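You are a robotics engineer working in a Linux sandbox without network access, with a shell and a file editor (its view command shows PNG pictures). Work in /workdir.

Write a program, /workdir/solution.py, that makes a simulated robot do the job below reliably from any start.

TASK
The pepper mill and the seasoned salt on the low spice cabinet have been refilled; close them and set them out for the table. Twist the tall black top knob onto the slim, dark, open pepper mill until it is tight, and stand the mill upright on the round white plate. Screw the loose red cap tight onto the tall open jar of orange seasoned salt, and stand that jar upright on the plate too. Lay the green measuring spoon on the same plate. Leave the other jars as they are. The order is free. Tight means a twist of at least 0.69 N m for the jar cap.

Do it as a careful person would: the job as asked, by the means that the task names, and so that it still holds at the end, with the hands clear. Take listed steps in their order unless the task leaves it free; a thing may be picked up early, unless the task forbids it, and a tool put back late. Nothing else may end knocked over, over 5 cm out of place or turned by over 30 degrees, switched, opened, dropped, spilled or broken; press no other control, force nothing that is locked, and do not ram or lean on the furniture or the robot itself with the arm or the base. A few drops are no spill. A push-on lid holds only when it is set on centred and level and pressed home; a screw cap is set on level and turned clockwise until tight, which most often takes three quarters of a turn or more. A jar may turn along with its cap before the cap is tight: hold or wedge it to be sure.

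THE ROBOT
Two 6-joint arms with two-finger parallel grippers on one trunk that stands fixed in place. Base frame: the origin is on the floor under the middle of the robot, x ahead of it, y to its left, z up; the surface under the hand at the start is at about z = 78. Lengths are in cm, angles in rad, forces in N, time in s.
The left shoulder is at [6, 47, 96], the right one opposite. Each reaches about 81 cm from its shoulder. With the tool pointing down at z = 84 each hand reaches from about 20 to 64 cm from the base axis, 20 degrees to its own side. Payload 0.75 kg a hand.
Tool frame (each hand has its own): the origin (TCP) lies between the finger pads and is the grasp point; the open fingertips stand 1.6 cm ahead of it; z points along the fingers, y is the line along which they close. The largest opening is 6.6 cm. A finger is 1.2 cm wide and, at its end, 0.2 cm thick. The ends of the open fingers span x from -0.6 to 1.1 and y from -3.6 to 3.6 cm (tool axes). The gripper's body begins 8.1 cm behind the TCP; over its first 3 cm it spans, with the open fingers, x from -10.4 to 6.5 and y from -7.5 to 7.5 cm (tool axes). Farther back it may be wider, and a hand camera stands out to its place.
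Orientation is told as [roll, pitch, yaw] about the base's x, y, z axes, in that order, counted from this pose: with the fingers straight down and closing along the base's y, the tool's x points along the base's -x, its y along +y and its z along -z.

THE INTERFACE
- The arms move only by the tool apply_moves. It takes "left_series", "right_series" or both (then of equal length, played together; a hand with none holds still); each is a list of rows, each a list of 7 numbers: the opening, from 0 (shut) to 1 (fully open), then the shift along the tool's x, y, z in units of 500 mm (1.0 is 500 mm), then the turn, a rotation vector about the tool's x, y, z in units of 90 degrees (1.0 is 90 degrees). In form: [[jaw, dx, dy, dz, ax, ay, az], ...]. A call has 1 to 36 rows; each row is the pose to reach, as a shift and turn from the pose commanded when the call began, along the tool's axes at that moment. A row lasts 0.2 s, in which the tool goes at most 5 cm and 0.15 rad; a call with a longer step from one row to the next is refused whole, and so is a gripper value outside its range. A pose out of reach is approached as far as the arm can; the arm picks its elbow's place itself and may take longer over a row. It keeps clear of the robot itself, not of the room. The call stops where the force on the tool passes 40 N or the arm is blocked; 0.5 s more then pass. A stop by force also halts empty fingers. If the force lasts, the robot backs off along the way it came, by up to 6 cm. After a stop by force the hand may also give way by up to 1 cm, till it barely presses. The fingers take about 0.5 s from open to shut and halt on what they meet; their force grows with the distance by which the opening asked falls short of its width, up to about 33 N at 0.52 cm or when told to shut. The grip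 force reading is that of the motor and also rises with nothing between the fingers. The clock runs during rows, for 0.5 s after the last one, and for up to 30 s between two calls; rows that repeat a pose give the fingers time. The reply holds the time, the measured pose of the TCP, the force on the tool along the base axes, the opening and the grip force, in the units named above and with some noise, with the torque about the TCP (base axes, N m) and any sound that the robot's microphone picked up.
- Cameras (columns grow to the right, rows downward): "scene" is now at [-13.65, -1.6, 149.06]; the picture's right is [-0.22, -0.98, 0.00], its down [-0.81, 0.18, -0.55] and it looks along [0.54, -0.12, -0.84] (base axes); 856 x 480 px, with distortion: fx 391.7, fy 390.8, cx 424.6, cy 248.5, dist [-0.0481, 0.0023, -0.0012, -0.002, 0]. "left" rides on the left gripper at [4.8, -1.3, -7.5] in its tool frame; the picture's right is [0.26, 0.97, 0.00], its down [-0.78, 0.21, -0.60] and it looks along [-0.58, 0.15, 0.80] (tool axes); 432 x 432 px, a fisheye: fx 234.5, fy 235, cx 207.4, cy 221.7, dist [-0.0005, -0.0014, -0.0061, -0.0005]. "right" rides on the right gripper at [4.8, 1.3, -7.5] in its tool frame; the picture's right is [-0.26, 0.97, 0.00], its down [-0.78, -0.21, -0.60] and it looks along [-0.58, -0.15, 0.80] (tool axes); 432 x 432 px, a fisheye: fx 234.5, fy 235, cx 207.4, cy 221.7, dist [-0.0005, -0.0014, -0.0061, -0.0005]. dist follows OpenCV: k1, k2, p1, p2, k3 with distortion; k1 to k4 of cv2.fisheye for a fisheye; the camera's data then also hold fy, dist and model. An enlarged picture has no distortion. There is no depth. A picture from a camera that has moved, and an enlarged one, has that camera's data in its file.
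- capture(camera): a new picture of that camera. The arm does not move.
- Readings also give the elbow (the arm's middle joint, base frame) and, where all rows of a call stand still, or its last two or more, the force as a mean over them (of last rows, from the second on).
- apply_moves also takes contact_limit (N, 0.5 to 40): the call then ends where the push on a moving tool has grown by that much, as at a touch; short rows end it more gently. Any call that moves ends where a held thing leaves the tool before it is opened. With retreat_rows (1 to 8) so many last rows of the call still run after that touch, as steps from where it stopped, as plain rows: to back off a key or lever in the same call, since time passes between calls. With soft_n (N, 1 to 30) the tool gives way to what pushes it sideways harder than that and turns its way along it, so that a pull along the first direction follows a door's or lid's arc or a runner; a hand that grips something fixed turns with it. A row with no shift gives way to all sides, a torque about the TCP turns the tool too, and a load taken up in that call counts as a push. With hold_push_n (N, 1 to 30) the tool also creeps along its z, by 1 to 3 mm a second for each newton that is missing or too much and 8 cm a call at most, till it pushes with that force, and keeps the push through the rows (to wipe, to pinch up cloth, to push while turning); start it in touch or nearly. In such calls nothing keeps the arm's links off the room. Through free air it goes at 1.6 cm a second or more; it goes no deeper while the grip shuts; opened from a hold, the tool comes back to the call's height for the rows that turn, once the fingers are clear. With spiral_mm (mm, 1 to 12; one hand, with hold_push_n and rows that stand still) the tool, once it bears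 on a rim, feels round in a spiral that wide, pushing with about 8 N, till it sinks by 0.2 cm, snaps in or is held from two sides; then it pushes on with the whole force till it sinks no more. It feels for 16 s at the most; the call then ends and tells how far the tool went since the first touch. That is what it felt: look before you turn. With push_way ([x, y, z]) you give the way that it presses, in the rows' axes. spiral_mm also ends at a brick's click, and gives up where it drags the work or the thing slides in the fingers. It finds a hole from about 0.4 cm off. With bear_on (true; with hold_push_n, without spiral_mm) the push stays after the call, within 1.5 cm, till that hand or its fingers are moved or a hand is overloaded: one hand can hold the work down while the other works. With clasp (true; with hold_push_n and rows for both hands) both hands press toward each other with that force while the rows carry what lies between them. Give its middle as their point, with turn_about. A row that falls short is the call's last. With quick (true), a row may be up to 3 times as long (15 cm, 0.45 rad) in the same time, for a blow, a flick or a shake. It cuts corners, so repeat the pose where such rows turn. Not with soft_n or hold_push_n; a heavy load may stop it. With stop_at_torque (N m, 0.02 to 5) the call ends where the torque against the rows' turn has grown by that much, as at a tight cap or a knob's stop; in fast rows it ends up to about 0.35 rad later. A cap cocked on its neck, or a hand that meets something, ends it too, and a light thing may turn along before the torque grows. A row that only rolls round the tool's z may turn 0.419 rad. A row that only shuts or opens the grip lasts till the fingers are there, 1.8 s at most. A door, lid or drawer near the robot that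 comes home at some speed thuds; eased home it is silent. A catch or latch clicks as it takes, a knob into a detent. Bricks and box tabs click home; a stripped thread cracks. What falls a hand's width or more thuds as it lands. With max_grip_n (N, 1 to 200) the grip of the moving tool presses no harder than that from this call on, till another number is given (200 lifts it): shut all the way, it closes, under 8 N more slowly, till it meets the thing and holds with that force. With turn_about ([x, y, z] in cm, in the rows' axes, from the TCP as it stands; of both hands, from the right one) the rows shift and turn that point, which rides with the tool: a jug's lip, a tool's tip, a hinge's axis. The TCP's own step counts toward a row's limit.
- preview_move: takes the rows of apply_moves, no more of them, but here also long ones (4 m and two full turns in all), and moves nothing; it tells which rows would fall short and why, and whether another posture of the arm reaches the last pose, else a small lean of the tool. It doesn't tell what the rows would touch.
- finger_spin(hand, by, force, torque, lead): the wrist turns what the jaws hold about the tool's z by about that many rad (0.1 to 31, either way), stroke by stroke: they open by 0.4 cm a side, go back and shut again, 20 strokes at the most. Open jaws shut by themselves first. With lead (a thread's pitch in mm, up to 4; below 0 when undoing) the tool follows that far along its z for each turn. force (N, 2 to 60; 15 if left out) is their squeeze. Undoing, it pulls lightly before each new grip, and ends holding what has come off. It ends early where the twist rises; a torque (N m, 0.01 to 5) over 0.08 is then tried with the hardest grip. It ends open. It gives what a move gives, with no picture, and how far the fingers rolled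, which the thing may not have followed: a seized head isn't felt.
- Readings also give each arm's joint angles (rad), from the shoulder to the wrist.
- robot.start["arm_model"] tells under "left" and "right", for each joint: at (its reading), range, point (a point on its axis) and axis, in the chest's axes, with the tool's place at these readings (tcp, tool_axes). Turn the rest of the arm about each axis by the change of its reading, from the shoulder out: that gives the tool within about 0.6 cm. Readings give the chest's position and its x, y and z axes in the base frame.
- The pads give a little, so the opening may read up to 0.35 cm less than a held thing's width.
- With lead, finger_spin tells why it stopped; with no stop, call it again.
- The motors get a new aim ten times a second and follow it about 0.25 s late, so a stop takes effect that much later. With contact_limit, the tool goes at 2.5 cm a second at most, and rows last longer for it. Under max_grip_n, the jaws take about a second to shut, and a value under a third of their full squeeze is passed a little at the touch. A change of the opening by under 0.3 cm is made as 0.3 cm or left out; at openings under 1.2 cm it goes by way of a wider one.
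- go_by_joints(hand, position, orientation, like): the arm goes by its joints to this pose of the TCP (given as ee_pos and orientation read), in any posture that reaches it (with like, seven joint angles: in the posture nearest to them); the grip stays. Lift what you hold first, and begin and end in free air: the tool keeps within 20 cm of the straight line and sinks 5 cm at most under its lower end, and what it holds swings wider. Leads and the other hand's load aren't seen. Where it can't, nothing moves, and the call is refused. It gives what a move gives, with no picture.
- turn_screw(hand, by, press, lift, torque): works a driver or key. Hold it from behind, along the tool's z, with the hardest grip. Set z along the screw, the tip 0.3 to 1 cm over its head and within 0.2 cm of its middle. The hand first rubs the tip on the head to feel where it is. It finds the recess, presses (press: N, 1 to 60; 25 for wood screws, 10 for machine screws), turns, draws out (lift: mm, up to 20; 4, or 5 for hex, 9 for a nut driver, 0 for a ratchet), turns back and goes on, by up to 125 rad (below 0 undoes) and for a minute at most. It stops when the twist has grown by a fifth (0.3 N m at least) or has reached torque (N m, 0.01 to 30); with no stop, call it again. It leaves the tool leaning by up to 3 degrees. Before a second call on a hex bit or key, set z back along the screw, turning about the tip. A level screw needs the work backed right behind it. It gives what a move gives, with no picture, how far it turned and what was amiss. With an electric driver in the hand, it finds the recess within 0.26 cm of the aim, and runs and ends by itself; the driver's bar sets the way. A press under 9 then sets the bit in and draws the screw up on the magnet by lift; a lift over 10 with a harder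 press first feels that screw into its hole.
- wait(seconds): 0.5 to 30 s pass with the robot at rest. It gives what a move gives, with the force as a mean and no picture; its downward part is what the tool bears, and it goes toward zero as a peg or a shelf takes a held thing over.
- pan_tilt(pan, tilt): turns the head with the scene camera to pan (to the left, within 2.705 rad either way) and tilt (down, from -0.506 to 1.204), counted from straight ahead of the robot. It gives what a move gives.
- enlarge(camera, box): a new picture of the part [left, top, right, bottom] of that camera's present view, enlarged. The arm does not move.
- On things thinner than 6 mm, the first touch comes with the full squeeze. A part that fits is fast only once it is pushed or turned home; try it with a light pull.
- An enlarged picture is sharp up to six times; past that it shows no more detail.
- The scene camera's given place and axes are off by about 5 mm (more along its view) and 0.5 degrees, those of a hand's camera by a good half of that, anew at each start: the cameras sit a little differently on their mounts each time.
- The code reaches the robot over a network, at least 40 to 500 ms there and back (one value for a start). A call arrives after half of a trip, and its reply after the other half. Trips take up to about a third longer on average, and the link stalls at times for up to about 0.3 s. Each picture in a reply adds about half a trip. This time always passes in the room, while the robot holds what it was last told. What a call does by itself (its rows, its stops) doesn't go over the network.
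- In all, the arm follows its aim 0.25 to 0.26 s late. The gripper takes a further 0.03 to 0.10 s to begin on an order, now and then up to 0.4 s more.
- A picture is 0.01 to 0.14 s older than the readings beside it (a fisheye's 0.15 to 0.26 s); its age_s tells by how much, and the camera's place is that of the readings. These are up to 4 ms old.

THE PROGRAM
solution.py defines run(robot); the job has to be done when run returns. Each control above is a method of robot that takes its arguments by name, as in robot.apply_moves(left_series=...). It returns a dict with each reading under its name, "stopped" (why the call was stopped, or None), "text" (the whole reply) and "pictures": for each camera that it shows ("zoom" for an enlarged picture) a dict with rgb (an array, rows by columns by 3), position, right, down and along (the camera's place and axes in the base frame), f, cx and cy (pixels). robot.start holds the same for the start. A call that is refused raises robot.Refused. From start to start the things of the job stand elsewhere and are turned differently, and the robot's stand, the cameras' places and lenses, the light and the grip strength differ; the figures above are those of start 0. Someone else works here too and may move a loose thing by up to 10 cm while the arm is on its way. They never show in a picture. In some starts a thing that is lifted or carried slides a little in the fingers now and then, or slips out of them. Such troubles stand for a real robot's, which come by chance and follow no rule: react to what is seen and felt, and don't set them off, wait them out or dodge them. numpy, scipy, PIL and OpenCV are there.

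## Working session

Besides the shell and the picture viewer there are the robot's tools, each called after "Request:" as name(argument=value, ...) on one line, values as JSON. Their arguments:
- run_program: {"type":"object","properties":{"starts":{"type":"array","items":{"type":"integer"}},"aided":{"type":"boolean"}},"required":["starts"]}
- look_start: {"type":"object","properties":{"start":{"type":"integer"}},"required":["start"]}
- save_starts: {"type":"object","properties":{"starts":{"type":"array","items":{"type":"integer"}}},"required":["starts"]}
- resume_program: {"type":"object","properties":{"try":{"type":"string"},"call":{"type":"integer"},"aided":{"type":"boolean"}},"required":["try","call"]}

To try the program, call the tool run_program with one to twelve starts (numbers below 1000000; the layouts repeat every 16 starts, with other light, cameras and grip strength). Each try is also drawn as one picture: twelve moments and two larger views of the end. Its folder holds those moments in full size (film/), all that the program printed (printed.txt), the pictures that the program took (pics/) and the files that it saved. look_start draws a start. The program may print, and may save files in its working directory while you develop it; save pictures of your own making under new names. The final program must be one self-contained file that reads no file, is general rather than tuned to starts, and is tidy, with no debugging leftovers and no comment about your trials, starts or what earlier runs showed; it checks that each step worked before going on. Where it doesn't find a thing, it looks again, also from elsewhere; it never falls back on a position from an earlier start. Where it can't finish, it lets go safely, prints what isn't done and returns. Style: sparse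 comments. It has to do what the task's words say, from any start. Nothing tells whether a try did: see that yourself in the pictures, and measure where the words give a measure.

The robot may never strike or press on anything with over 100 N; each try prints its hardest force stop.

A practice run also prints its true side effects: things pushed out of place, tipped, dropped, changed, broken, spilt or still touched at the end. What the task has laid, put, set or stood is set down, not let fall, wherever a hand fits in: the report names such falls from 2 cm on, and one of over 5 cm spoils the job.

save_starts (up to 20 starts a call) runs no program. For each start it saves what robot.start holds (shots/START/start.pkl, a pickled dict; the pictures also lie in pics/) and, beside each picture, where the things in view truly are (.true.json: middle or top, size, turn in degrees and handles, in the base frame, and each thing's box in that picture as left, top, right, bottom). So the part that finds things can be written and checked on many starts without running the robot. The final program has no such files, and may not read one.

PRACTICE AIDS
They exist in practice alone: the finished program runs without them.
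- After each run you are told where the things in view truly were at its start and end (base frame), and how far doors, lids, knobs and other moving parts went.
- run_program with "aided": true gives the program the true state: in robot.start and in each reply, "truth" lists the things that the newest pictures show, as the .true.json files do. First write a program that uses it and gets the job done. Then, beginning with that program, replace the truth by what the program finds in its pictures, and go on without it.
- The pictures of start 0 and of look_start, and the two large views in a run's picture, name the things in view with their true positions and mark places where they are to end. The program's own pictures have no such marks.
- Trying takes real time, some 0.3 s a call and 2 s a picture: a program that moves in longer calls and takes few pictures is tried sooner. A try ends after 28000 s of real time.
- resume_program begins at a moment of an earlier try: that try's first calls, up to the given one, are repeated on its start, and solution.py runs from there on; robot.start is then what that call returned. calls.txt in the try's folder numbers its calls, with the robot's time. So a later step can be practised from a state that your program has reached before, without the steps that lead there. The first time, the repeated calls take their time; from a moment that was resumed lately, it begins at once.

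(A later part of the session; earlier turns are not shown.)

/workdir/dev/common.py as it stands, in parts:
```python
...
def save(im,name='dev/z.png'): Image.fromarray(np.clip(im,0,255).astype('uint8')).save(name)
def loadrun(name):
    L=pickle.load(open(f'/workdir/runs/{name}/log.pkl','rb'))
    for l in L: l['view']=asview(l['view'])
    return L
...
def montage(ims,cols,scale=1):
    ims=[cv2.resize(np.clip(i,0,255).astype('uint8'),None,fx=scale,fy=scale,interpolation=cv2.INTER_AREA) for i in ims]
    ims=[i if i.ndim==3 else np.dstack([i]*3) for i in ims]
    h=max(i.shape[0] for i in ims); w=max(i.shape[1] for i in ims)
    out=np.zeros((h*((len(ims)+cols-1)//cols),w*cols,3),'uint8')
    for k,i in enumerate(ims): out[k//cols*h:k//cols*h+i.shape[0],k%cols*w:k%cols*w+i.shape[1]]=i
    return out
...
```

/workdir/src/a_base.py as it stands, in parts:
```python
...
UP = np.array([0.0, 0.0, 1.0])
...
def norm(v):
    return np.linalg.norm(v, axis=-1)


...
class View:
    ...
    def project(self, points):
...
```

Request:
run_program(starts=[12,3], aided=true)

```text
start 12: the program ran to its end; ended at 712 s after 503 calls; force stops 0; side effects: peppercorns tipped; seasoned salt tipped; picture: runs/015_start12/film.png
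truly, at the start (base frame, cm): peppercorns jar middle [28.7, -10.8, 84.2], turned 31.0 degrees; dinner plate middle [51.0, -5.0, 79.2], turned -90.0 degrees; seasoned salt jar middle [36.1, 14.1, 86.4], turned -64.0 degrees; teaspoon measure middle [25.2, -21.9, 78.3], turned 22.0 degrees; jar cap middle [45.0, -27.0, 93.5], turned -72.0 degrees; spray cap middle [27.0, -39.0, 97.0], turned -75.0 degrees; jar cap middle [28.0, 12.0, 79.1], turned -90.0 degrees; jar cap middle [43.0, -41.8, 97.0], turned -72.0 degrees; jar cap middle [53.0, -30.4, 94.5], turned -72.0 degrees; jar cap middle [27.0, -3.0, 79.8], turned -90.0 degrees; meat tenderizer jar middle [45.0, -27.0, 86.1], turned -72.0 degrees; jar cap middle [63.7, -18.8, 110.3], turned -57.0 degrees; ranch mix box middle [62.1, -23.4, 103.3], turned -90.0 degrees; cooking spray can middle [27.0, -39.0, 88.0], turned -75.0 degrees; garlic powder jar middle [63.7, -18.8, 105.6], turned -57.0 degrees; chili powder jar middle [63.6, -16.5, 120.8], turned -70.0 degrees
truly, at the end (base frame, cm): peppercorns jar middle [30.5, -5.3, 79.8], turned -9.0 degrees; dinner plate middle [51.0, -5.0, 79.2], turned -90.0 degrees; seasoned salt jar middle [38.0, 17.8, 80.8], turned -42.0 degrees; teaspoon measure middle [25.2, -21.9, 78.3], turned 22.0 degrees; spray cap middle [27.0, -39.0, 97.0], turned -75.0 degrees; jar cap middle [30.0, -43.9, 89.5], turned -72.0 degrees; cooking spray can middle [27.0, -39.0, 88.0], turned -75.0 degrees; jar cap middle [43.0, -41.8, 97.0], turned -72.0 degrees; popcorn salt jar middle [30.0, -43.9, 84.1], turned -72.0 degrees; jar cap middle [45.0, -27.0, 93.5], turned -72.0 degrees; steak seasoning jar middle [43.0, -41.8, 87.9], turned -72.0 degrees; meat tenderizer jar middle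 [45.0, -27.0, 86.1], turned -72.0 degrees; jar cap middle [53.0, -30.4, 94.5], turned -72.0 degrees; jar cap middle [53.0, -45.9, 96.5], turned -72.0 degrees; jar cap middle [43.1, 23.5, 80.7], turned 139.0 degrees; minced onion jar middle [53.0, -30.4, 86.6], turned -72.0 degrees
truly, parts that move: wide spice cabinet drawer slides from 0 (shut) to 300 (open) mm: 0 at the start, 0 to 0 on the way, 0 at the end

start 3: the program crashed; ended at 383 s after 263 calls; force stops 0; side effects: peppercorns/cap is still touched; picture: runs/015_start3/film.png
truly, at the start (base frame, cm): peppercorns jar middle [30.9, -11.2, 84.2], turned 136.0 degrees; dinner plate middle [51.0, -5.0, 79.2], turned -90.0 degrees; seasoned salt jar middle [39.5, 16.6, 86.4], turned 4.0 degrees; teaspoon measure middle [30.2, -29.3, 78.4], turned 177.0 degrees; jar cap middle [28.0, 12.0, 79.1], turned -90.0 degrees; jar cap middle [45.0, -27.0, 93.5], turned -72.0 degrees; jar cap middle [27.0, -3.0, 79.8], turned -90.0 degrees; spray cap middle [27.0, -39.0, 97.0], turned -75.0 degrees; celery salt jar middle [63.7, 0.0, 106.0], turned -45.0 degrees; jar cap middle [63.7, 0.0, 111.1], turned -45.0 degrees; meat tenderizer jar middle [45.0, -27.0, 86.1], turned -72.0 degrees; onion salt jar middle [63.7, 5.1, 120.5], turned -52.0 degrees; jar cap middle [53.0, -30.4, 94.5], turned -72.0 degrees; bay leaves jar middle [63.7, -5.6, 106.0], turned -48.0 degrees; jar cap middle [63.7, -5.6, 111.0], turned -48.0 degrees; garlic pepper jar middle [63.4, -0.4, 121.4], turned -58.0 degrees
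truly, at the end (base frame, cm): peppercorns jar middle [31.0, -11.1, 84.2], turned 137.0 degrees; dinner plate middle [51.0, -5.0, 79.2], turned -90.0 degrees; seasoned salt jar middle [39.6, 16.6, 86.4], turned 4.0 degrees; teaspoon measure middle [30.2, -29.3, 78.4], turned 177.0 degrees; jar cap middle [34.3, -7.6, 94.4], turned -120.0 degrees; jar cap middle [45.0, -27.0, 93.5], turned -72.0 degrees; meat tenderizer jar middle [45.0, -27.0, 86.1], turned -72.0 degrees; jar cap middle [39.6, 16.6, 94.3], turned -60.0 degrees; jar cap middle [53.0, -30.4, 94.5], turned -72.0 degrees; bay leaves jar middle [63.7, -5.6, 106.0], turned -48.0 degrees; minced onion jar middle [53.0, -30.4, 86.6], turned -72.0 degrees; celery salt jar middle [63.7, 0.0, 106.0], turned -45.0 degrees; spray cap middle [27.0, -39.0, 97.0], turned -75.0 degrees; garlic powder jar middle [63.7, -18.8, 105.6], turned -57.0 degrees; ranch mix box middle [62.1, -23.4, 103.3], turned -90.0 degrees; jar cap middle [63.7, -5.6, 111.0], turned -48.0 degrees
Traceback (most recent call last):
  File "solution.py", line 1533, in run
    try: main(robot)
         ~~~~^^^^^^^
  File "solution.py", line 1539, in main
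    job.put_on(top, vessel, *job.plan_capping(top, vessel)[1]); job.survey()
    ~~~~~~~~~~^^^^^^^^^^^^^^^^^^^^^^^^^^^^^^^^^^^^^^^^^^^^^^^^
  File "solution.py", line 1436, in put_on
    raise Trouble(f"the {top.name} wouldn't go onto the {vessel.name}")
<run_path>.Trouble: the knob wouldn't go onto the pepper mill
```

```bash
cd /workdir; cat runs/015_start12/notes.txt | cut -c1-260; echo ======; cat runs/015_start3/notes.txt | cut -c1-260 | head -70
```

```text
calibration [2.56 2.26 2.92 2.69 2.85 2.26 3.37 2.47 2.29 2.84 2.31 2.71 2.31 1.81]
  search plate [50.96 -4.37 78.  ] [ 0. -0.  1.] 0.84 0.92 56
  search salt jar [35.84 14.55 78.  ] [0. 0. 1.] 0.78 0.88 52
  search pepper mill [ 28.72 -10.4   78.  ] [0. 0. 1.] 0.61 0.76 36
  search red cap [27.77 12.36 78.  ] [0. 0. 1.] 0.75 0.80 30
  search knob [26.95 -2.64 78.  ] [-0. -0.  1.] 0.74 0.85 36
  search spoon [ 25.49 -21.49  78.  ] [-0.  0.  1.] 0.63 0.76 40
grasp red cap left pitch 90 miss [-0.02  0.08 -0.1 ] width 4.87 red cap [27.8, 12.2, 79.2] yaw -89 tilt 0
  grip red cap [ 0.06 -0.02  1.81] change [ 0.11 -0.02 -0.09] turn [ 0. -0.  0.] 0.76 30
   over [0.05 0.02 0.28] red cap [36.1, 14.1, 96.2] yaw 1 tilt 0 | salt jar [36.1, 14.1, 86.4] yaw -64 tilt 0
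    0.6 [ 0.12 -0.11 -0.66] red cap [36.2, 14.0, 95.3] yaw 1 tilt 0 | salt jar [36.1, 14.1, 86.4] yaw -64 tilt 0
    1.2 [-0.07 -0.13 -1.22] red cap [36.1, 14.0, 94.7] yaw 1 tilt 0 | salt jar [36.1, 14.1, 86.4] yaw -64 tilt 0
    1.8 [ 0.03 -0.02 -1.68] red cap [36.1, 14.0, 94.3] yaw 1 tilt 0 | salt jar [36.1, 14.0, 86.4] yaw -64 tilt 0
  refit salt jar [35.53 14.42 78.  ] moved [-0.36 -0.13 -0.  ] 0.74 60
grasp knob right pitch 90 miss [ 0.03 -0.03 -0.07] width 3.2 knob [26.9, -3.0, 79.8] yaw -90 tilt 1
  grip knob [-0.03  0.12  3.  ] change [-0.    0.11  0.07] turn [0. 0. 0.] 0.68 29
  rings [0.12 0.12 8.77]
   over [-0.09  0.03  0.29] knob [28.7, -10.8, 92.6] yaw -105 tilt 1 | pepper mill [28.7, -10.8, 84.2] yaw 31 tilt 0
    0.6 [ 0.15  0.25 -0.04] knob [28.9, -10.6, 92.2] yaw -105 tilt 1 | pepper mill [28.7, -10.7, 84.2] yaw 31 tilt 1
  grip knob [-0.    0.05  2.98] change [ 0.03 -0.07 -0.02] turn [0. 0. 0.] 0.65 30
  rings [0.07 0.1  8.77]
   over [-0.1   0.09  0.36] knob [28.6, -10.7, 92.5] yaw -105 tilt 2 | pepper mill [28.7, -10.8, 84.2] yaw 31 tilt 0
    0.6 [ 0.01  0.28 -0.05] knob [28.7, -10.5, 92.2] yaw -105 tilt 1 | pepper mill [28.8, -10.7, 84.2] yaw 31 tilt 1
  grip knob [0.05 0.04 2.96] change [ 0.05 -0.01 -0.01] turn [ 0.  0. -0.] 0.63 32
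  rings [0.1  0.05 8.77]
   over [ 0.02 -0.02  0.11] knob [28.8, -10.8, 92.3] yaw -105 tilt 2 | pepper mill [28.7, -10.8, 84.2] yaw 31 tilt 0
    0.6 [ 0.03  0.28 -0.04] knob [28.9, -10.5, 92.2] yaw -105 tilt 1 | pepper mill [28.7, -10.6, 84.2] yaw 31 tilt 1
  grip knob [0.09 0.08 2.92] change [ 0.04  0.03 -0.04] turn [-0.  0. -0.] 0.65 34
  rings [0.07 0.03 8.77]
   over [0.13 0.01 0.24] knob [28.9, -10.6, 92.4] yaw -105 tilt 3 | pepper mill [28.7, -10.8, 84.2] yaw 31 tilt 0
    0.6 [0.09 0.11 0.  ] knob [28.8, -10.5, 92.1] yaw -105 tilt 2 | pepper mill [28.7, -10.7, 84.2] yaw 32 tilt 1
  grip knob [0.09 0.11 2.88] change [ 0.    0.03 -0.04] turn [-0.  0. -0.] 0.61 34
  rings [0.12 0.07 8.77]
   over [-0.02  0.08  0.25] knob [28.7, -10.7, 92.4] yaw -105 tilt 3 | pepper mill [28.7, -10.8, 84.2] yaw 32 tilt 0
    0.6 [-0.04  0.04 -0.43] knob [28.7, -10.7, 91.7] yaw -105 tilt 2 | pepper mill [28.7, -10.8, 84.2] yaw 32 tilt 0
    1.2 [-0.08  0.06 -1.3 ] knob [28.6, -10.7, 90.8] yaw -105 tilt 2 | pepper mill [28.7, -10.8, 84.2] yaw 32 tilt 0
    3.1 [-0.08 -0.03 -2.91] knob [28.6, -10.7, 89.3] yaw -105 tilt 3 | pepper mill [28.5, -10.9, 84.2] yaw 31 tilt 3
  refit pepper mill [ 28.41 -10.78  78.  ] moved [-0.44 -0.47  0.  ] 0.69 60
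  refit salt jar [35.84 14.75 78.  ] moved [ 0.32  0.33 -0.  ] 0.71 60
grasp salt jar right pitch 10 miss [-0.06  0.11  0.06] width 5.44 salt jar [36.0, 14.2, 86.4] yaw -64 tilt 0
  top [-0.21 -0.12  0.09] 0.80 30
stroke 4.85 33.2 32.8 red cap [36.0, 14.2, 94.3] yaw 1 tilt 1 | salt jar [36.0, 14.3, 86.4] yaw -63 tilt 0
  20 [0.22 0.01 0.06] Tz 0.11 0.01 [-0.    0.23 -0.03] top -18.0 z 94.3 ves -63.0 tilt 1
  40 [ 0.15 -0.04  0.09] Tz 0.11 -0.11 [ 0.02  0.21 -0.03] top -38.0 z 94.3 ves -63.0 tilt 1
  60 [ 0.15 -0.04  0.09] Tz 0.07 -0.18 [ 0.04  0.2  -0.02] top -58.0 z 94.3 ves -63.0 tilt 1
  80 [0.15 0.02 0.03] Tz 0.11 -0.15 [0.05 0.23 0.02] top -78.0 z 94.2 ves -63.0 tilt 1
  100 [0.19 0.   0.03] Tz 0.18 -0.06 [ 0.03  0.2  -0.12] top -98.0 z 94.2 ves -63.0 tilt 1
  120 [ 0.14 -0.01 -0.08] Tz 0.1 0.01 [ 0.03  0.2  -0.12] top -118.0 z 94.2 ves -63.0 tilt 1
  140 [ 0.2  -0.07 -0.08] Tz 0.08 -0.02 [ 0.02  0.21 -0.12] top -138.0 z 94.2 ves -63.0 tilt 1
  160 [ 0.18 -0.08 -0.08] Tz 0.06 0.01 [ 0.05  0.21 -0.09] top -158.0 z 94.2 ves -63.0 tilt 1
  180 [ 0.19 -0.08 -0.08] Tz 0.05 -0.03 [ 0.05  0.21 -0.09] top -178.0 z 94.1 ves -63.0 tilt 1
  200 [ 0.13 -0.07 -0.08] Tz 0.09 -0.14 [ 0.07  0.2  -0.07] top 162.0 z 94.1 ves -63.0 tilt 1
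  220 [ 0.1  -0.05 -0.08] Tz 0.06 -0.17 [ 0.08  0.19 -0.07] top 141.0 z 94.1 ves -63.0 tilt 1
  240 [ 0.09  0.02 -0.14] Tz 0.11 0.06 [ 0.14  0.1  -0.11] top 121.0 z 94.1 ves -63.0 tilt 1
  260 [ 0.13  0.   -0.14] Tz 1.0 -0.72 [ 0.18  0.1  -0.07] top 105.0 z 94.1 ves -64.0 tilt 1
  280 [ 0.39  0.05 -0.23] Tz 1.32 -1.21 [ 0.14  0.1  -0.09] top 90.0 z 94.0 ves -64.0 tilt 1
  300 [ 0.67 -0.   -0.16] Tz 0.53 -0.4 [-0.44  0.4  -0.07] top 91.0 z 94.0 ves -63.0 tilt 1
stroke 4.91 33.2 33.1 red cap [36.2, 14.2, 94.0] yaw 91 tilt 0 | salt jar [36.2, 14.2, 86.4] yaw -64 tilt 0
  320 [ 0.26 -1.02 -0.02] Tz 0.98 -0.92 [ 0.15  0.19 -0.03] top 91.0 z 94.0 ves -64.0 tilt 0
  340 [-0.34 -1.63 -0.01] Tz 0.96 -0.83 [ 0.13  0.22 -0.01] top 91.0 z 94.0 ves -64.0 tilt 1
  360 [-0.72 -1.85  0.18] Tz 0.23 0.25 [ 0.43  0.19 -0.04] top 91.0 z 94.1 ves -64.0 tilt 3
  !! 414.2 apply_moves stopped in row 4 (left hand): the held thing left the tool; the commanded pose is now the measured one
  380 [-0.66 -1.72  0.43] Tz 0.0 -0.02 [ 0.89 -0.03 -0.02] top 91.0 z 94.2 ves -63.0 tilt 6
  400 [-0.78 -1.8   0.43] Tz 0.11 0.12 [ 0.95 -0.03 -0.04] top 91.0 z 94.2 ves -64.0 tilt 6
  420 [-0.81 -1.78  0.43] Tz 0.01 -0.12 [ 0.97 -0.02  0.09] top 91.0 z 94.2 ves -64.0 tilt 6
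  440 [-0.74 -1.77  0.43] Tz 0.01 -0.18 [ 1.   -0.05  0.09] top 91.0 z 94.2 ves -64.0 tilt 6
  460 [-0.7  -1.76  0.52] Tz 0.08 -0.19 [ 0.99 -0.07  0.05] top 91.0 z 94.2 ves -64.0 tilt 6
  480 [-0.7  -1.76  0.52] Tz 0.0 -0.16 [ 1.   -0.08  0.05] top 91.0 z 94.2 ves -64.0 tilt 6
  500 [-0.77 -1.74  0.51] Tz 0.13 0.17 [ 1.04 -0.05  0.05] top 91.0 z 94.2 ves -64.0 tilt 6
  520 [-0.79 -1.76  0.51] Tz 0.11 0.3 [ 1.2  -0.09  0.09] top 91.0 z 94.2 ves -64.0 tilt 7
  540 [-0.9  -1.78  0.45] Tz 0.02 0.0 [ 1.39 -0.22  0.09] top 91.0 z 94.2 ves -64.0 tilt 6
  560 [-0.87 -1.81  0.46] Tz 0.04 0.06 [ 1.26 -0.15  0.13] top 91.0 z 94.2 ves -64.0 tilt 6
  580 [-0.87 -1.81  0.46] Tz 0.11 0.23 [ 1.26 -0.11  0.14] top 91.0 z 94.2 ves -64.0 tilt 7
  600 [-0.87 -1.75  0.45] Tz 0.08 0.28 [ 1.34 -0.14  0.13] top 91.0 z 94.2 ves -64.0 tilt 7
stroke 0.0 24.6 32.2 red cap [38.7, 16.3, 93.8] yaw 97 tilt 23 | salt jar [36.6, 14.2, 86.8] yaw -59 tilt 23
  620 [-0.54 -2.34  1.34] Tz 0.04 0.12 [0.47 0.29 0.19] top 97.0 z 93.8 ves -59.0 tilt 23
  640 [-0.51 -2.31  1.38] Tz 0.04 0.08 [0.47 0.29 0.19] top 97.0 z 93.8 ves -59.0 tilt 23
  660 [-0.6  -2.34  1.38] Tz 0.01 0.11 [0.59 0.23 0.19] top 97.0 z 93.8 ves -59.0 tilt 23
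  680 [-0.57 -2.32  1.38] Tz 0.06 0.08 [0.59 0.23 0.19] top 97.0 z 93.8 ves -59.0 tilt 23
  700 [-0.7  -2.42  1.38] Tz 0.05 0.08 [0.59 0.23 0.19] top 97.0 z 93.8 ves -59.0 tilt 23
  720 [-0.65 -2.43  1.48] Tz 0.03 0.06 [0.59 0.23 0.19] top 97.0 z 93.8 ves -59.0 tilt 23
  740 [-0.68 -2.45  1.48] Tz 0.06 0.08 [0.59 0.23 0.19] top 97.0 z 93.8 ves -59.0 tilt 23
  760 [-0.68 -2.45  1.48] Tz 0.05 0.06 [0.59 0.23 0.19] top 97.0 z 93.8 ves -59.0 tilt 23
  780 [-0.62 -2.4   1.47] Tz 0.05 0.08 [0.59 0.23 0.19] top 97.0 z 93.8 ves -59.0 tilt 23
  800 [-0.65 -2.43  1.57] Tz 0.07 0.08 [0.59 0.22 0.18] top 97.0 z 93.8 ves -59.0 tilt 23
  820 [-0.7  -2.31  1.55] Tz 0.06 0.08 [0.59 0.22 0.18] top 97.0 z 93.8 ves -59.0 tilt 23
  840 [-0.58 -2.32  1.56] Tz 0.05 0.06 [0.72 0.16 0.18] top 97.0 z 93.8 ves -59.0 tilt 23
  860 [-0.63 -2.36  1.56] Tz 0.01 0.05 [0.72 0.16 0.18] top 97.0 z 93.8 ves -59.0 tilt 23
  880 [-0.56 -2.3   1.65] Tz 0.06 0.05 [0.72 0.16 0.18] top 97.0 z 93.8 ves -59.0 tilt 23
  900 [-0.61 -2.34  1.65] Tz 0.06 0.05 [0.72 0.16 0.18] top 97.0 z 93.8 ves -59.0 tilt 23
  !! 492.9 apply_moves heard: thud
  -> red cap [43.1, 23.5, 80.7] yaw 139 tilt 90 | salt jar [38.0, 17.8, 80.8] yaw -42 tilt 90
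  refit salt jar [35.93 14.49 78.  ] moved [ 0.09 -0.26  0.  ] 0.11 60
  search salt jar [35.78 18.72 78.  ] [-0.  0.  1.] 0.15 0.11 60
  refit salt jar [37.03 14.84 78.  ] moved [ 1.19  0.09 -0.  ] 0.14 120
  search salt jar [32.52 13.61 78.  ] [-0.  0.  1.] 0.16 0.14 120
  search salt jar [31.97 11.88 80.95] [ 0.66  0.75 -0.01] 0.59 0.68 120
grasp pepper mill left pitch 10 miss [-0.2  -0.23  0.03] width 3.56 pepper mill [28.2, -11.3, 84.2] yaw 31 tilt 0
  top [-0.34 -0.18  0.04] 0.61 36
stroke 3.14 32.7 32.9 knob [28.4, -11.3, 89.2] yaw -104 tilt 1 | pepper mill [28.4, -11.4, 84.2] yaw 31 tilt 1
  20 [ 0.3  -0.   -0.11] Tz 0.01 -0.09 [ 0.1  -0.12 -0.04] top -123.0 z 89.2 ves 32.0 tilt 1
  40 [ 0.3  -0.   -0.11] Tz 0.1 -0.12 [ 0.07 -0.1  -0.12] top -143.0 z 89.2 ves 32.0 tilt 1
  60 [ 0.32  0.03 -0.1 ] Tz 0.13 -0.07 [-0.02 -0.15 -0.13] top -163.0 z 89.2 ves 31.0 tilt 0
  80 [ 0.3   0.   -0.13] Tz 0.11 0.03 [-0.01 -0.15 -0.13] top 177.0 z 89.1 ves 31.0 tilt 0
  100 [ 0.31  0.02 -0.13] Tz 0.16 0.11 [ 0.01 -0.15 -0.13] top 157.0 z 89.1 ves 31.0 tilt 0
  120 [ 0.28  0.03 -0.18] Tz 0.04 -0.07 [ 0.01 -0.15 -0.13] top 137.0 z 89.1 ves 31.0 tilt 0
  140 [ 0.31  0.02 -0.17] Tz 0.03 -0.14 [ 0.01 -0.15 -0.13] top 117.0 z 89.1 ves 31.0 tilt 0
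  160 [ 0.31  0.02 -0.17] Tz 0.01 -0.1 [-0.01 -0.15 -0.13] top 97.0 z 89.1 ves 31.0 tilt 0
  180 [ 0.34 -0.   -0.17] Tz 0.05 -0.18 [-0.01 -0.15 -0.13] top 78.0 z 89.0 ves 31.0 tilt 0
  200 [ 0.41 -0.05 -0.17] Tz 0.08 -0.07 [-0.01 -0.15 -0.13] top 58.0 z 89.0 ves 31.0 tilt 0
  220 [ 0.38 -0.1  -0.23] Tz 0.12 -0.02 [-0.01 -0.15 -0.13] top 38.0 z 89.0 ves 31.0 tilt 0
  240 [ 0.33 -0.11 -0.32] Tz 0.13 0.07 [ 0.05 -0.21 -0.06] top 18.0 z 89.0 ves 31.0 tilt 0
  260 [ 0.33 -0.11 -0.32] Tz 0.21 0.06 [ 0.03 -0.15 -0.13] top -2.0 z 89.0 ves 31.0 tilt 1
  280 [ 0.24 -0.1  -0.32] Tz 0.27 -0.08 [ 0.04 -0.15 -0.13] top -21.0 z 88.9 ves 31.0 tilt 1
  300 [ 0.12  0.02 -0.32] Tz 0.43 -0.37 [-0.09 -0.19 -0.14] top -40.0 z 88.9 ves 20.0 tilt 1
stroke 3.18 33.2 30.4 knob [28.3, -11.3, 88.9] yaw -41 tilt 0 | pepper mill [28.3, -11.3, 84.2] yaw 20 tilt 1
  320 [ 0.23  0.55 -0.25] Tz 0.34 -0.52 [-0.05 -0.25 -0.07] top -59.0 z 88.9 ves 2.0 tilt 0
  340 [ 0.    0.9  -0.25] Tz 0.42 -0.21 [-0.24 -0.28 -0.19] top -78.0 z 88.9 ves -17.0 tilt 2
  360 [-0.05  0.93 -0.25] Tz 0.31 -0.23 [-0.46 -0.43 -0.13] top -88.0 z 89.0 ves -27.0 tilt 2
  380 [ 0.13  0.63 -0.3 ] Tz 0.58 -0.28 [-0.41 -0.37 -0.15] top -88.0 z 89.0 ves -27.0 tilt 2
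  400 [ 0.16  0.61 -0.3 ] Tz 0.4 -0.54 [-0.36 -0.34 -0.13] top -99.0 z 88.9 ves -38.0 tilt 2
  420 [-0.18  0.86 -0.3 ] Tz 0.71 -0.74 [-0.54 -0.44 -0.1 ] top -118.0 z 89.0 ves -57.0 tilt 3
  440 [-0.39  1.02 -0.25] Tz 0.72 -0.64 [-0.25 -0.45 -0.04] top -137.0 z 89.0 ves -76.0 tilt 5
  460 [-0.68  1.18 -0.22] Tz 0.52 -0.53 [-0.06 -0.4  -0.07] top -153.0 z 89.0 ves -92.0 tilt 7
  480 [-0.87  1.29 -0.22] Tz 0.53 -0.43 [ 0.06 -0.3  -0.1 ] top -154.0 z 89.0 ves -93.0 tilt 6
  500 [-1.08  1.41 -0.22] Tz 0.27 -0.28 [ 0.38 -0.18 -0.05] top -152.0 z 89.0 ves -91.0 tilt 9
  !! 623.8 apply_moves stopped in row 3 (right hand): the held thing left the tool; the commanded pose is now the measured one
  520 [-1.04  1.24 -0.14] Tz -0.01 0.07 [ 0.74 -0.01 -0.14] top -150.0 z 88.9 ves -90.0 tilt 12
  540 [-1.22  1.38 -0.14] Tz 0.04 -0.07 [ 0.74 -0.06 -0.07] top -150.0 z 88.9 ves -90.0 tilt 13
  560 [-1.26  1.36 -0.14] Tz -0.02 -0.08 [ 0.8  -0.04 -0.07] top -150.0 z 88.9 ves -89.0 tilt 13
  580 [-1.14  1.34 -0.14] Tz -0.02 0.17 [ 0.8  -0.04 -0.07] top -150.0 z 88.9 ves -89.0 tilt 13
  600 [-1.13  1.33 -0.14] Tz 0.08 0.09 [ 0.8  -0.04 -0.07] top -150.0 z 88.9 ves -89.0 tilt 13
stroke 0.0 23.4 29.5 knob [29.1, -5.7, 88.4] yaw -160 tilt 27 | pepper mill [29.0, -7.9, 84.2] yaw -97 tilt 27
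  620 [-0.94  2.01  0.25] Tz -0.02 -0.16 [ 0.59 -0.12 -0.05] top -160.0 z 88.4 ves -97.0 tilt 27
  640 [-0.92  1.98  0.25] Tz 0.01 -0.15 [ 0.59 -0.12 -0.05] top -160.0 z 88.4 ves -97.0 tilt 27
  660 [-0.91  1.93  0.25] Tz 0.07 -0.13 [ 0.6  -0.12 -0.04] top -160.0 z 88.4 ves -97.0 tilt 27
  680 [-0.91  1.93  0.25] Tz 0.06 -0.12 [ 0.61 -0.12 -0.06] top -160.0 z 88.4 ves -97.0 tilt 27
  700 [-0.95  1.92  0.19] Tz 0.0 -0.13 [ 0.61 -0.12 -0.06] top -160.0 z 88.4 ves -97.0 tilt 27
  720 [-0.95  1.92  0.19] Tz 0.0 -0.09 [ 0.61 -0.12 -0.06] top -160.0 z 88.4 ves -97.0 tilt 27
  740 [-0.95  1.93  0.24] Tz 0.03 -0.08 [ 0.61 -0.12 -0.06] top -160.0 z 88.4 ves -97.0 tilt 27
  760 [-0.95  1.93  0.24] Tz 0.04 -0.11 [ 0.61 -0.12 -0.06] top -160.0 z 88.4 ves -97.0 tilt 27
  780 [-0.95  1.93  0.24] Tz 0.05 -0.07 [ 0.61 -0.12 -0.06] top -160.0 z 88.4 ves -97.0 tilt 27
  800 [-0.97  1.89  0.23] Tz 0.03 -0.13 [ 0.61 -0.12 -0.06] top -160.0 z 88.4 ves -97.0 tilt 27
  820 [-1.08  1.95  0.23] Tz 0.09 -0.08 [ 0.61 -0.12 -0.06] top -160.0 z 88.4 ves -97.0 tilt 27
  840 [-1.08  1.95  0.23] Tz 0.05 -0.09 [ 0.61 -0.12 -0.06] top -160.0 z 88.4 ves -97.0 tilt 27
  860 [-1.11  1.97  0.23] Tz 0.04 -0.04 [ 0.59 -0.09 -0.18] top -160.0 z 88.4 ves -97.0 tilt 27
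  880 [-1.09  2.    0.24] Tz 0.06 -0.07 [ 0.59 -0.09 -0.18] top -160.0 z 88.4 ves -97.0 tilt 27
  900 [-1.01  1.96  0.24] Tz 0.03 -0.06 [ 0.59 -0.09 -0.18] top -160.0 z 88.4 ves -97.0 tilt 27
  -> knob [31.2, -0.7, 79.8] yaw 171 tilt 90 | pepper mill [30.5, -5.3, 79.8] yaw -9 tilt 90
  refit pepper mill [ 30.1  -10.35  78.  ] moved [1.48 0.39 0.  ] 0.05 60
  search pepper mill [ 40.05 -38.11  78.  ] [ 0. -0.  1.] 0.12 0.12 60
  refit pepper mill [ 29.82 -10.41  78.  ] moved [1.19 0.33 0.  ] 0.02 120
  search pepper mill [ 40.05 -38.11  78.  ] [ 0. -0.  1.] 0.12 0.12 60
  search pepper mill [ 29.62 -11.1   79.82] [ 0.14  0.99 -0.  ] 0.62 0.79 118
======
calibration [3.69 2.5  3.44 3.61 3.32 2.83 3.39 3.46 3.73 2.8  4.71 4.47 3.23 3.29]
  search plate [50.33 -5.31 78.  ] [ 0. -0.  1.] 0.82 0.92 56
  search salt jar [38.99 16.29 78.  ] [-0.  0.  1.] 0.49 0.56 52
  search pepper mill [ 30.25 -11.36  78.  ] [-0.  0.  1.] 0.58 0.68 36
  search red cap [27.52 11.81 78.  ] [0. 0. 1.] 0.74 0.80 30
  search knob [26.4  -3.14 78.  ] [-0.  0.  1.] 0.74 0.88 36
  search spoon [ 29.65 -29.5   78.  ] [-0.  0.  1.] 0.54 0.72 48
grasp red cap left pitch 90 miss [ 0.05 -0.01 -0.05] width 4.92 red cap [28.1, 12.1, 79.2] yaw -90 tilt 0
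  grip red cap [-0.01  0.    1.92] change [-0.05  0.   -0.03] turn [ 0. -0.  0.] 0.77 29
  refit salt jar [39.04 16.25 78.  ] moved [ 0.05 -0.04 -0.  ] 0.45 24
   over [ 0.03 -0.03  0.2 ] red cap [39.6, 16.6, 96.2] yaw -60 tilt 0 | salt jar [39.5, 16.6, 86.4] yaw 4 tilt 0
    0.6 [ 0.01 -0.   -0.63] red cap [39.6, 16.6, 95.4] yaw -60 tilt 0 | salt jar [39.5, 16.6, 86.4] yaw 4 tilt 0
    1.2 [-0.01  0.06 -1.32] red cap [39.5, 16.6, 94.7] yaw -60 tilt 0 | salt jar [39.5, 16.6, 86.4] yaw 4 tilt 0
    1.8 [ 0.03  0.02 -1.66] red cap [39.6, 16.6, 94.3] yaw -60 tilt 0 | salt jar [39.6, 16.6, 86.4] yaw 4 tilt 0
grasp knob right pitch 90 miss [ 0.03  0.02 -0.04] width 3.14 knob [27.0, -3.0, 79.8] yaw -90 tilt 0
  grip knob [-0.07 -0.04  3.02] change [-0.08 -0.04  0.06] turn [-0. -0. -0.] 0.66 32
  rings [0.27 0.12 8.77]
   over [-0.    0.03  0.32] knob [31.0, -11.2, 92.5] yaw -120 tilt 0 | pepper mill [30.9, -11.2, 84.2] yaw 136 tilt 0
    0.6 [0.11 0.12 0.  ] knob [31.1, -11.1, 92.2] yaw -120 tilt 0 | pepper mill [30.9, -11.2, 84.2] yaw 136 tilt 0
  grip knob [-0.05 -0.06  3.05] change [ 0.01 -0.01  0.03] turn [-0. -0. -0.] 0.69 31
  refit pepper mill [ 30.19 -11.37  78.  ] moved [-0.26 -0.11 -0.  ] 0.80 36
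  rings [0.22 0.08 8.77]
   over [ 0.01 -0.03  0.33] knob [31.0, -11.2, 92.6] yaw -120 tilt 0 | pepper mill [30.9, -11.2, 84.2] yaw 136 tilt 0
    0.6 [-0.01  0.19 -0.06] knob [30.9, -11.0, 92.2] yaw -120 tilt 0 | pepper mill [30.9, -11.2, 84.2] yaw 136 tilt 0
  grip knob [-0.05 -0.04  2.99] change [ 0.01  0.01 -0.06] turn [-0. -0. -0.] 0.66 31
  rings [0.22 0.08 8.77]
   over [0.03 0.   0.38] knob [31.2, -11.2, 92.5] yaw -121 tilt 1 | pepper mill [30.9, -11.2, 84.2] yaw 136 tilt 0
    0.6 [ 0.1   0.09 -0.05] knob [31.2, -11.1, 92.2] yaw -120 tilt 0 | pepper mill [30.9, -11.1, 84.2] yaw 137 tilt 0
  grip knob [ 0.08 -0.06  3.4 ] change [ 0.12 -0.02  0.41] turn [-0. -0. -0.] 0.71 36
  rings [0.22 0.07 8.77]
   over [-0.14 -0.02  0.28] knob [30.9, -11.0, 92.4] yaw -120 tilt 2 | pepper mill [30.9, -11.2, 84.2] yaw 137 tilt 0
    0.6 [-0.01  0.18 -0.06] knob [31.0, -10.8, 92.2] yaw -119 tilt 1 | pepper mill [31.0, -11.1, 84.2] yaw 136 tilt 1
  grip knob [ 0.03 -0.02  3.37] change [-0.04  0.04 -0.02] turn [-0.  0. -0.] 0.79 35
  rings [0.22 0.03 8.77]
   over [0.21 0.3  0.37] knob [31.1, -10.9, 92.5] yaw -120 tilt 1 | pepper mill [30.9, -11.2, 84.2] yaw 136 tilt 0
    0.6 [ 0.08  0.2  -0.02] knob [31.0, -10.9, 92.2] yaw -120 tilt 1 | pepper mill [30.9, -11.2, 84.2] yaw 136 tilt 0
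  grip knob [ 0.03 -0.03  3.3 ] change [ 0.   -0.01 -0.07] turn [-0.  0. -0.] 0.79 36
  rings [0.23 0.05 8.77]
   over [-0.   -0.13  0.28] knob [31.1, -11.4, 92.4] yaw -120 tilt 2 | pepper mill [30.9, -11.2, 84.2] yaw 136 tilt 0
    0.6 [0.09 0.07 0.08] knob [31.1, -11.2, 92.2] yaw -120 tilt 1 | pepper mill [31.0, -11.0, 84.2] yaw 136 tilt 1
  grip knob [ 0.05 -0.    3.37] change [0.01 0.03 0.07] turn [-0.  0. -0.] 0.73 36
  rings [0.25 0.07 8.77]
   over [ 0.04 -0.2   0.16] knob [31.3, -11.2, 92.3] yaw -120 tilt 3 | pepper mill [30.9, -11.2, 84.2] yaw 136 tilt 0
    0.6 [0.1  0.11 0.02] knob [31.4, -10.8, 92.2] yaw -120 tilt 1 | pepper mill [31.0, -11.0, 84.2] yaw 137 tilt 1
  grip knob [0.01 0.01 3.33] change [-0.03  0.01 -0.04] turn [-0. -0. -0.] 0.76 35
  rings [0.22 0.07 8.77]
   over [-0.02 -0.01  0.38] knob [30.9, -11.0, 92.5] yaw -120 tilt 2 | pepper mill [30.9, -11.2, 84.2] yaw 137 tilt 0
    0.6 [0.15 0.06 0.04] knob [31.0, -10.9, 92.2] yaw -120 tilt 2 | pepper mill [31.0, -11.1, 84.2] yaw 137 tilt 1
  grip knob [ 0.04 -0.02  3.33] change [ 0.03 -0.02  0.  ] turn [-0.  0. -0.] 0.79 34
  rings [0.22 0.08 8.77]
   over [-0.06  0.06  0.35] knob [30.8, -11.3, 92.2] yaw -120 tilt 3 | pepper mill [30.9, -11.2, 84.2] yaw 136 tilt 0
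    0.6 [0.16 0.4  0.3 ] knob [31.1, -10.9, 92.2] yaw -120 tilt 1 | pepper mill [31.1, -10.9, 84.2] yaw 137 tilt 2
  grip knob [ 0.07 -0.03  3.59] change [ 0.03 -0.01  0.26] turn [0. 0. 0.] 0.80 28
  rings [0.2  0.05 8.77]
   over [ 0.1  -0.07  0.31] knob [31.3, -11.4, 92.5] yaw -120 tilt 3 | pepper mill [30.9, -11.2, 84.2] yaw 137 tilt 0
    0.6 [0.14 0.21 0.06] knob [31.4, -11.1, 92.2] yaw -120 tilt 1 | pepper mill [31.0, -11.0, 84.2] yaw 137 tilt 1
```

View /workdir/runs/015_start12/film.png

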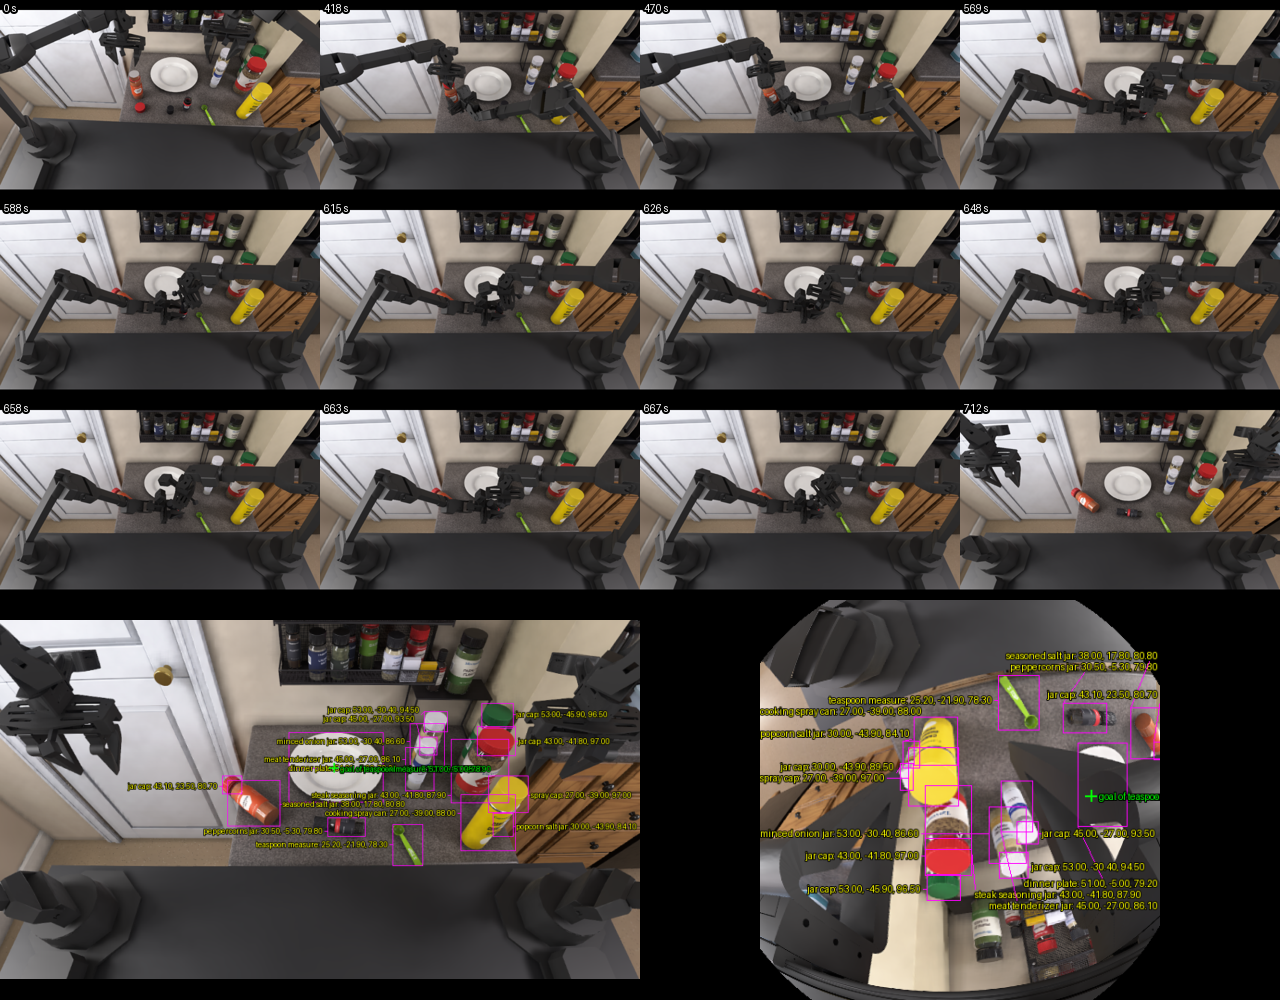

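```bash
cd /workdir; cat > dev/t31.py <<'E'
exec(open('dev/common.py').read())
L=loadrun('015_start3')
ims=[]
k=[i for i,l in enumerate(L) if l['tag']=='right'][1]
for l in L[k:k+2]:
    v=l['view']; c=l['poses']['pepper mill'][0]+10*UP; px=v.project(c); h=int(4.5*v.f[0]/norm(c-v.p)); x,y=px.astype(int)
    im=v.rgb[max(y-h,0):y+h,max(x-h,0):x+h].astype(float)
    ims.append(cv2.resize(255*(im/255)**0.55,(500,500),interpolation=cv2.INTER_CUBIC))
save(montage(ims,2))
E
python3 dev/t31.py
```

```text
(no output)
```

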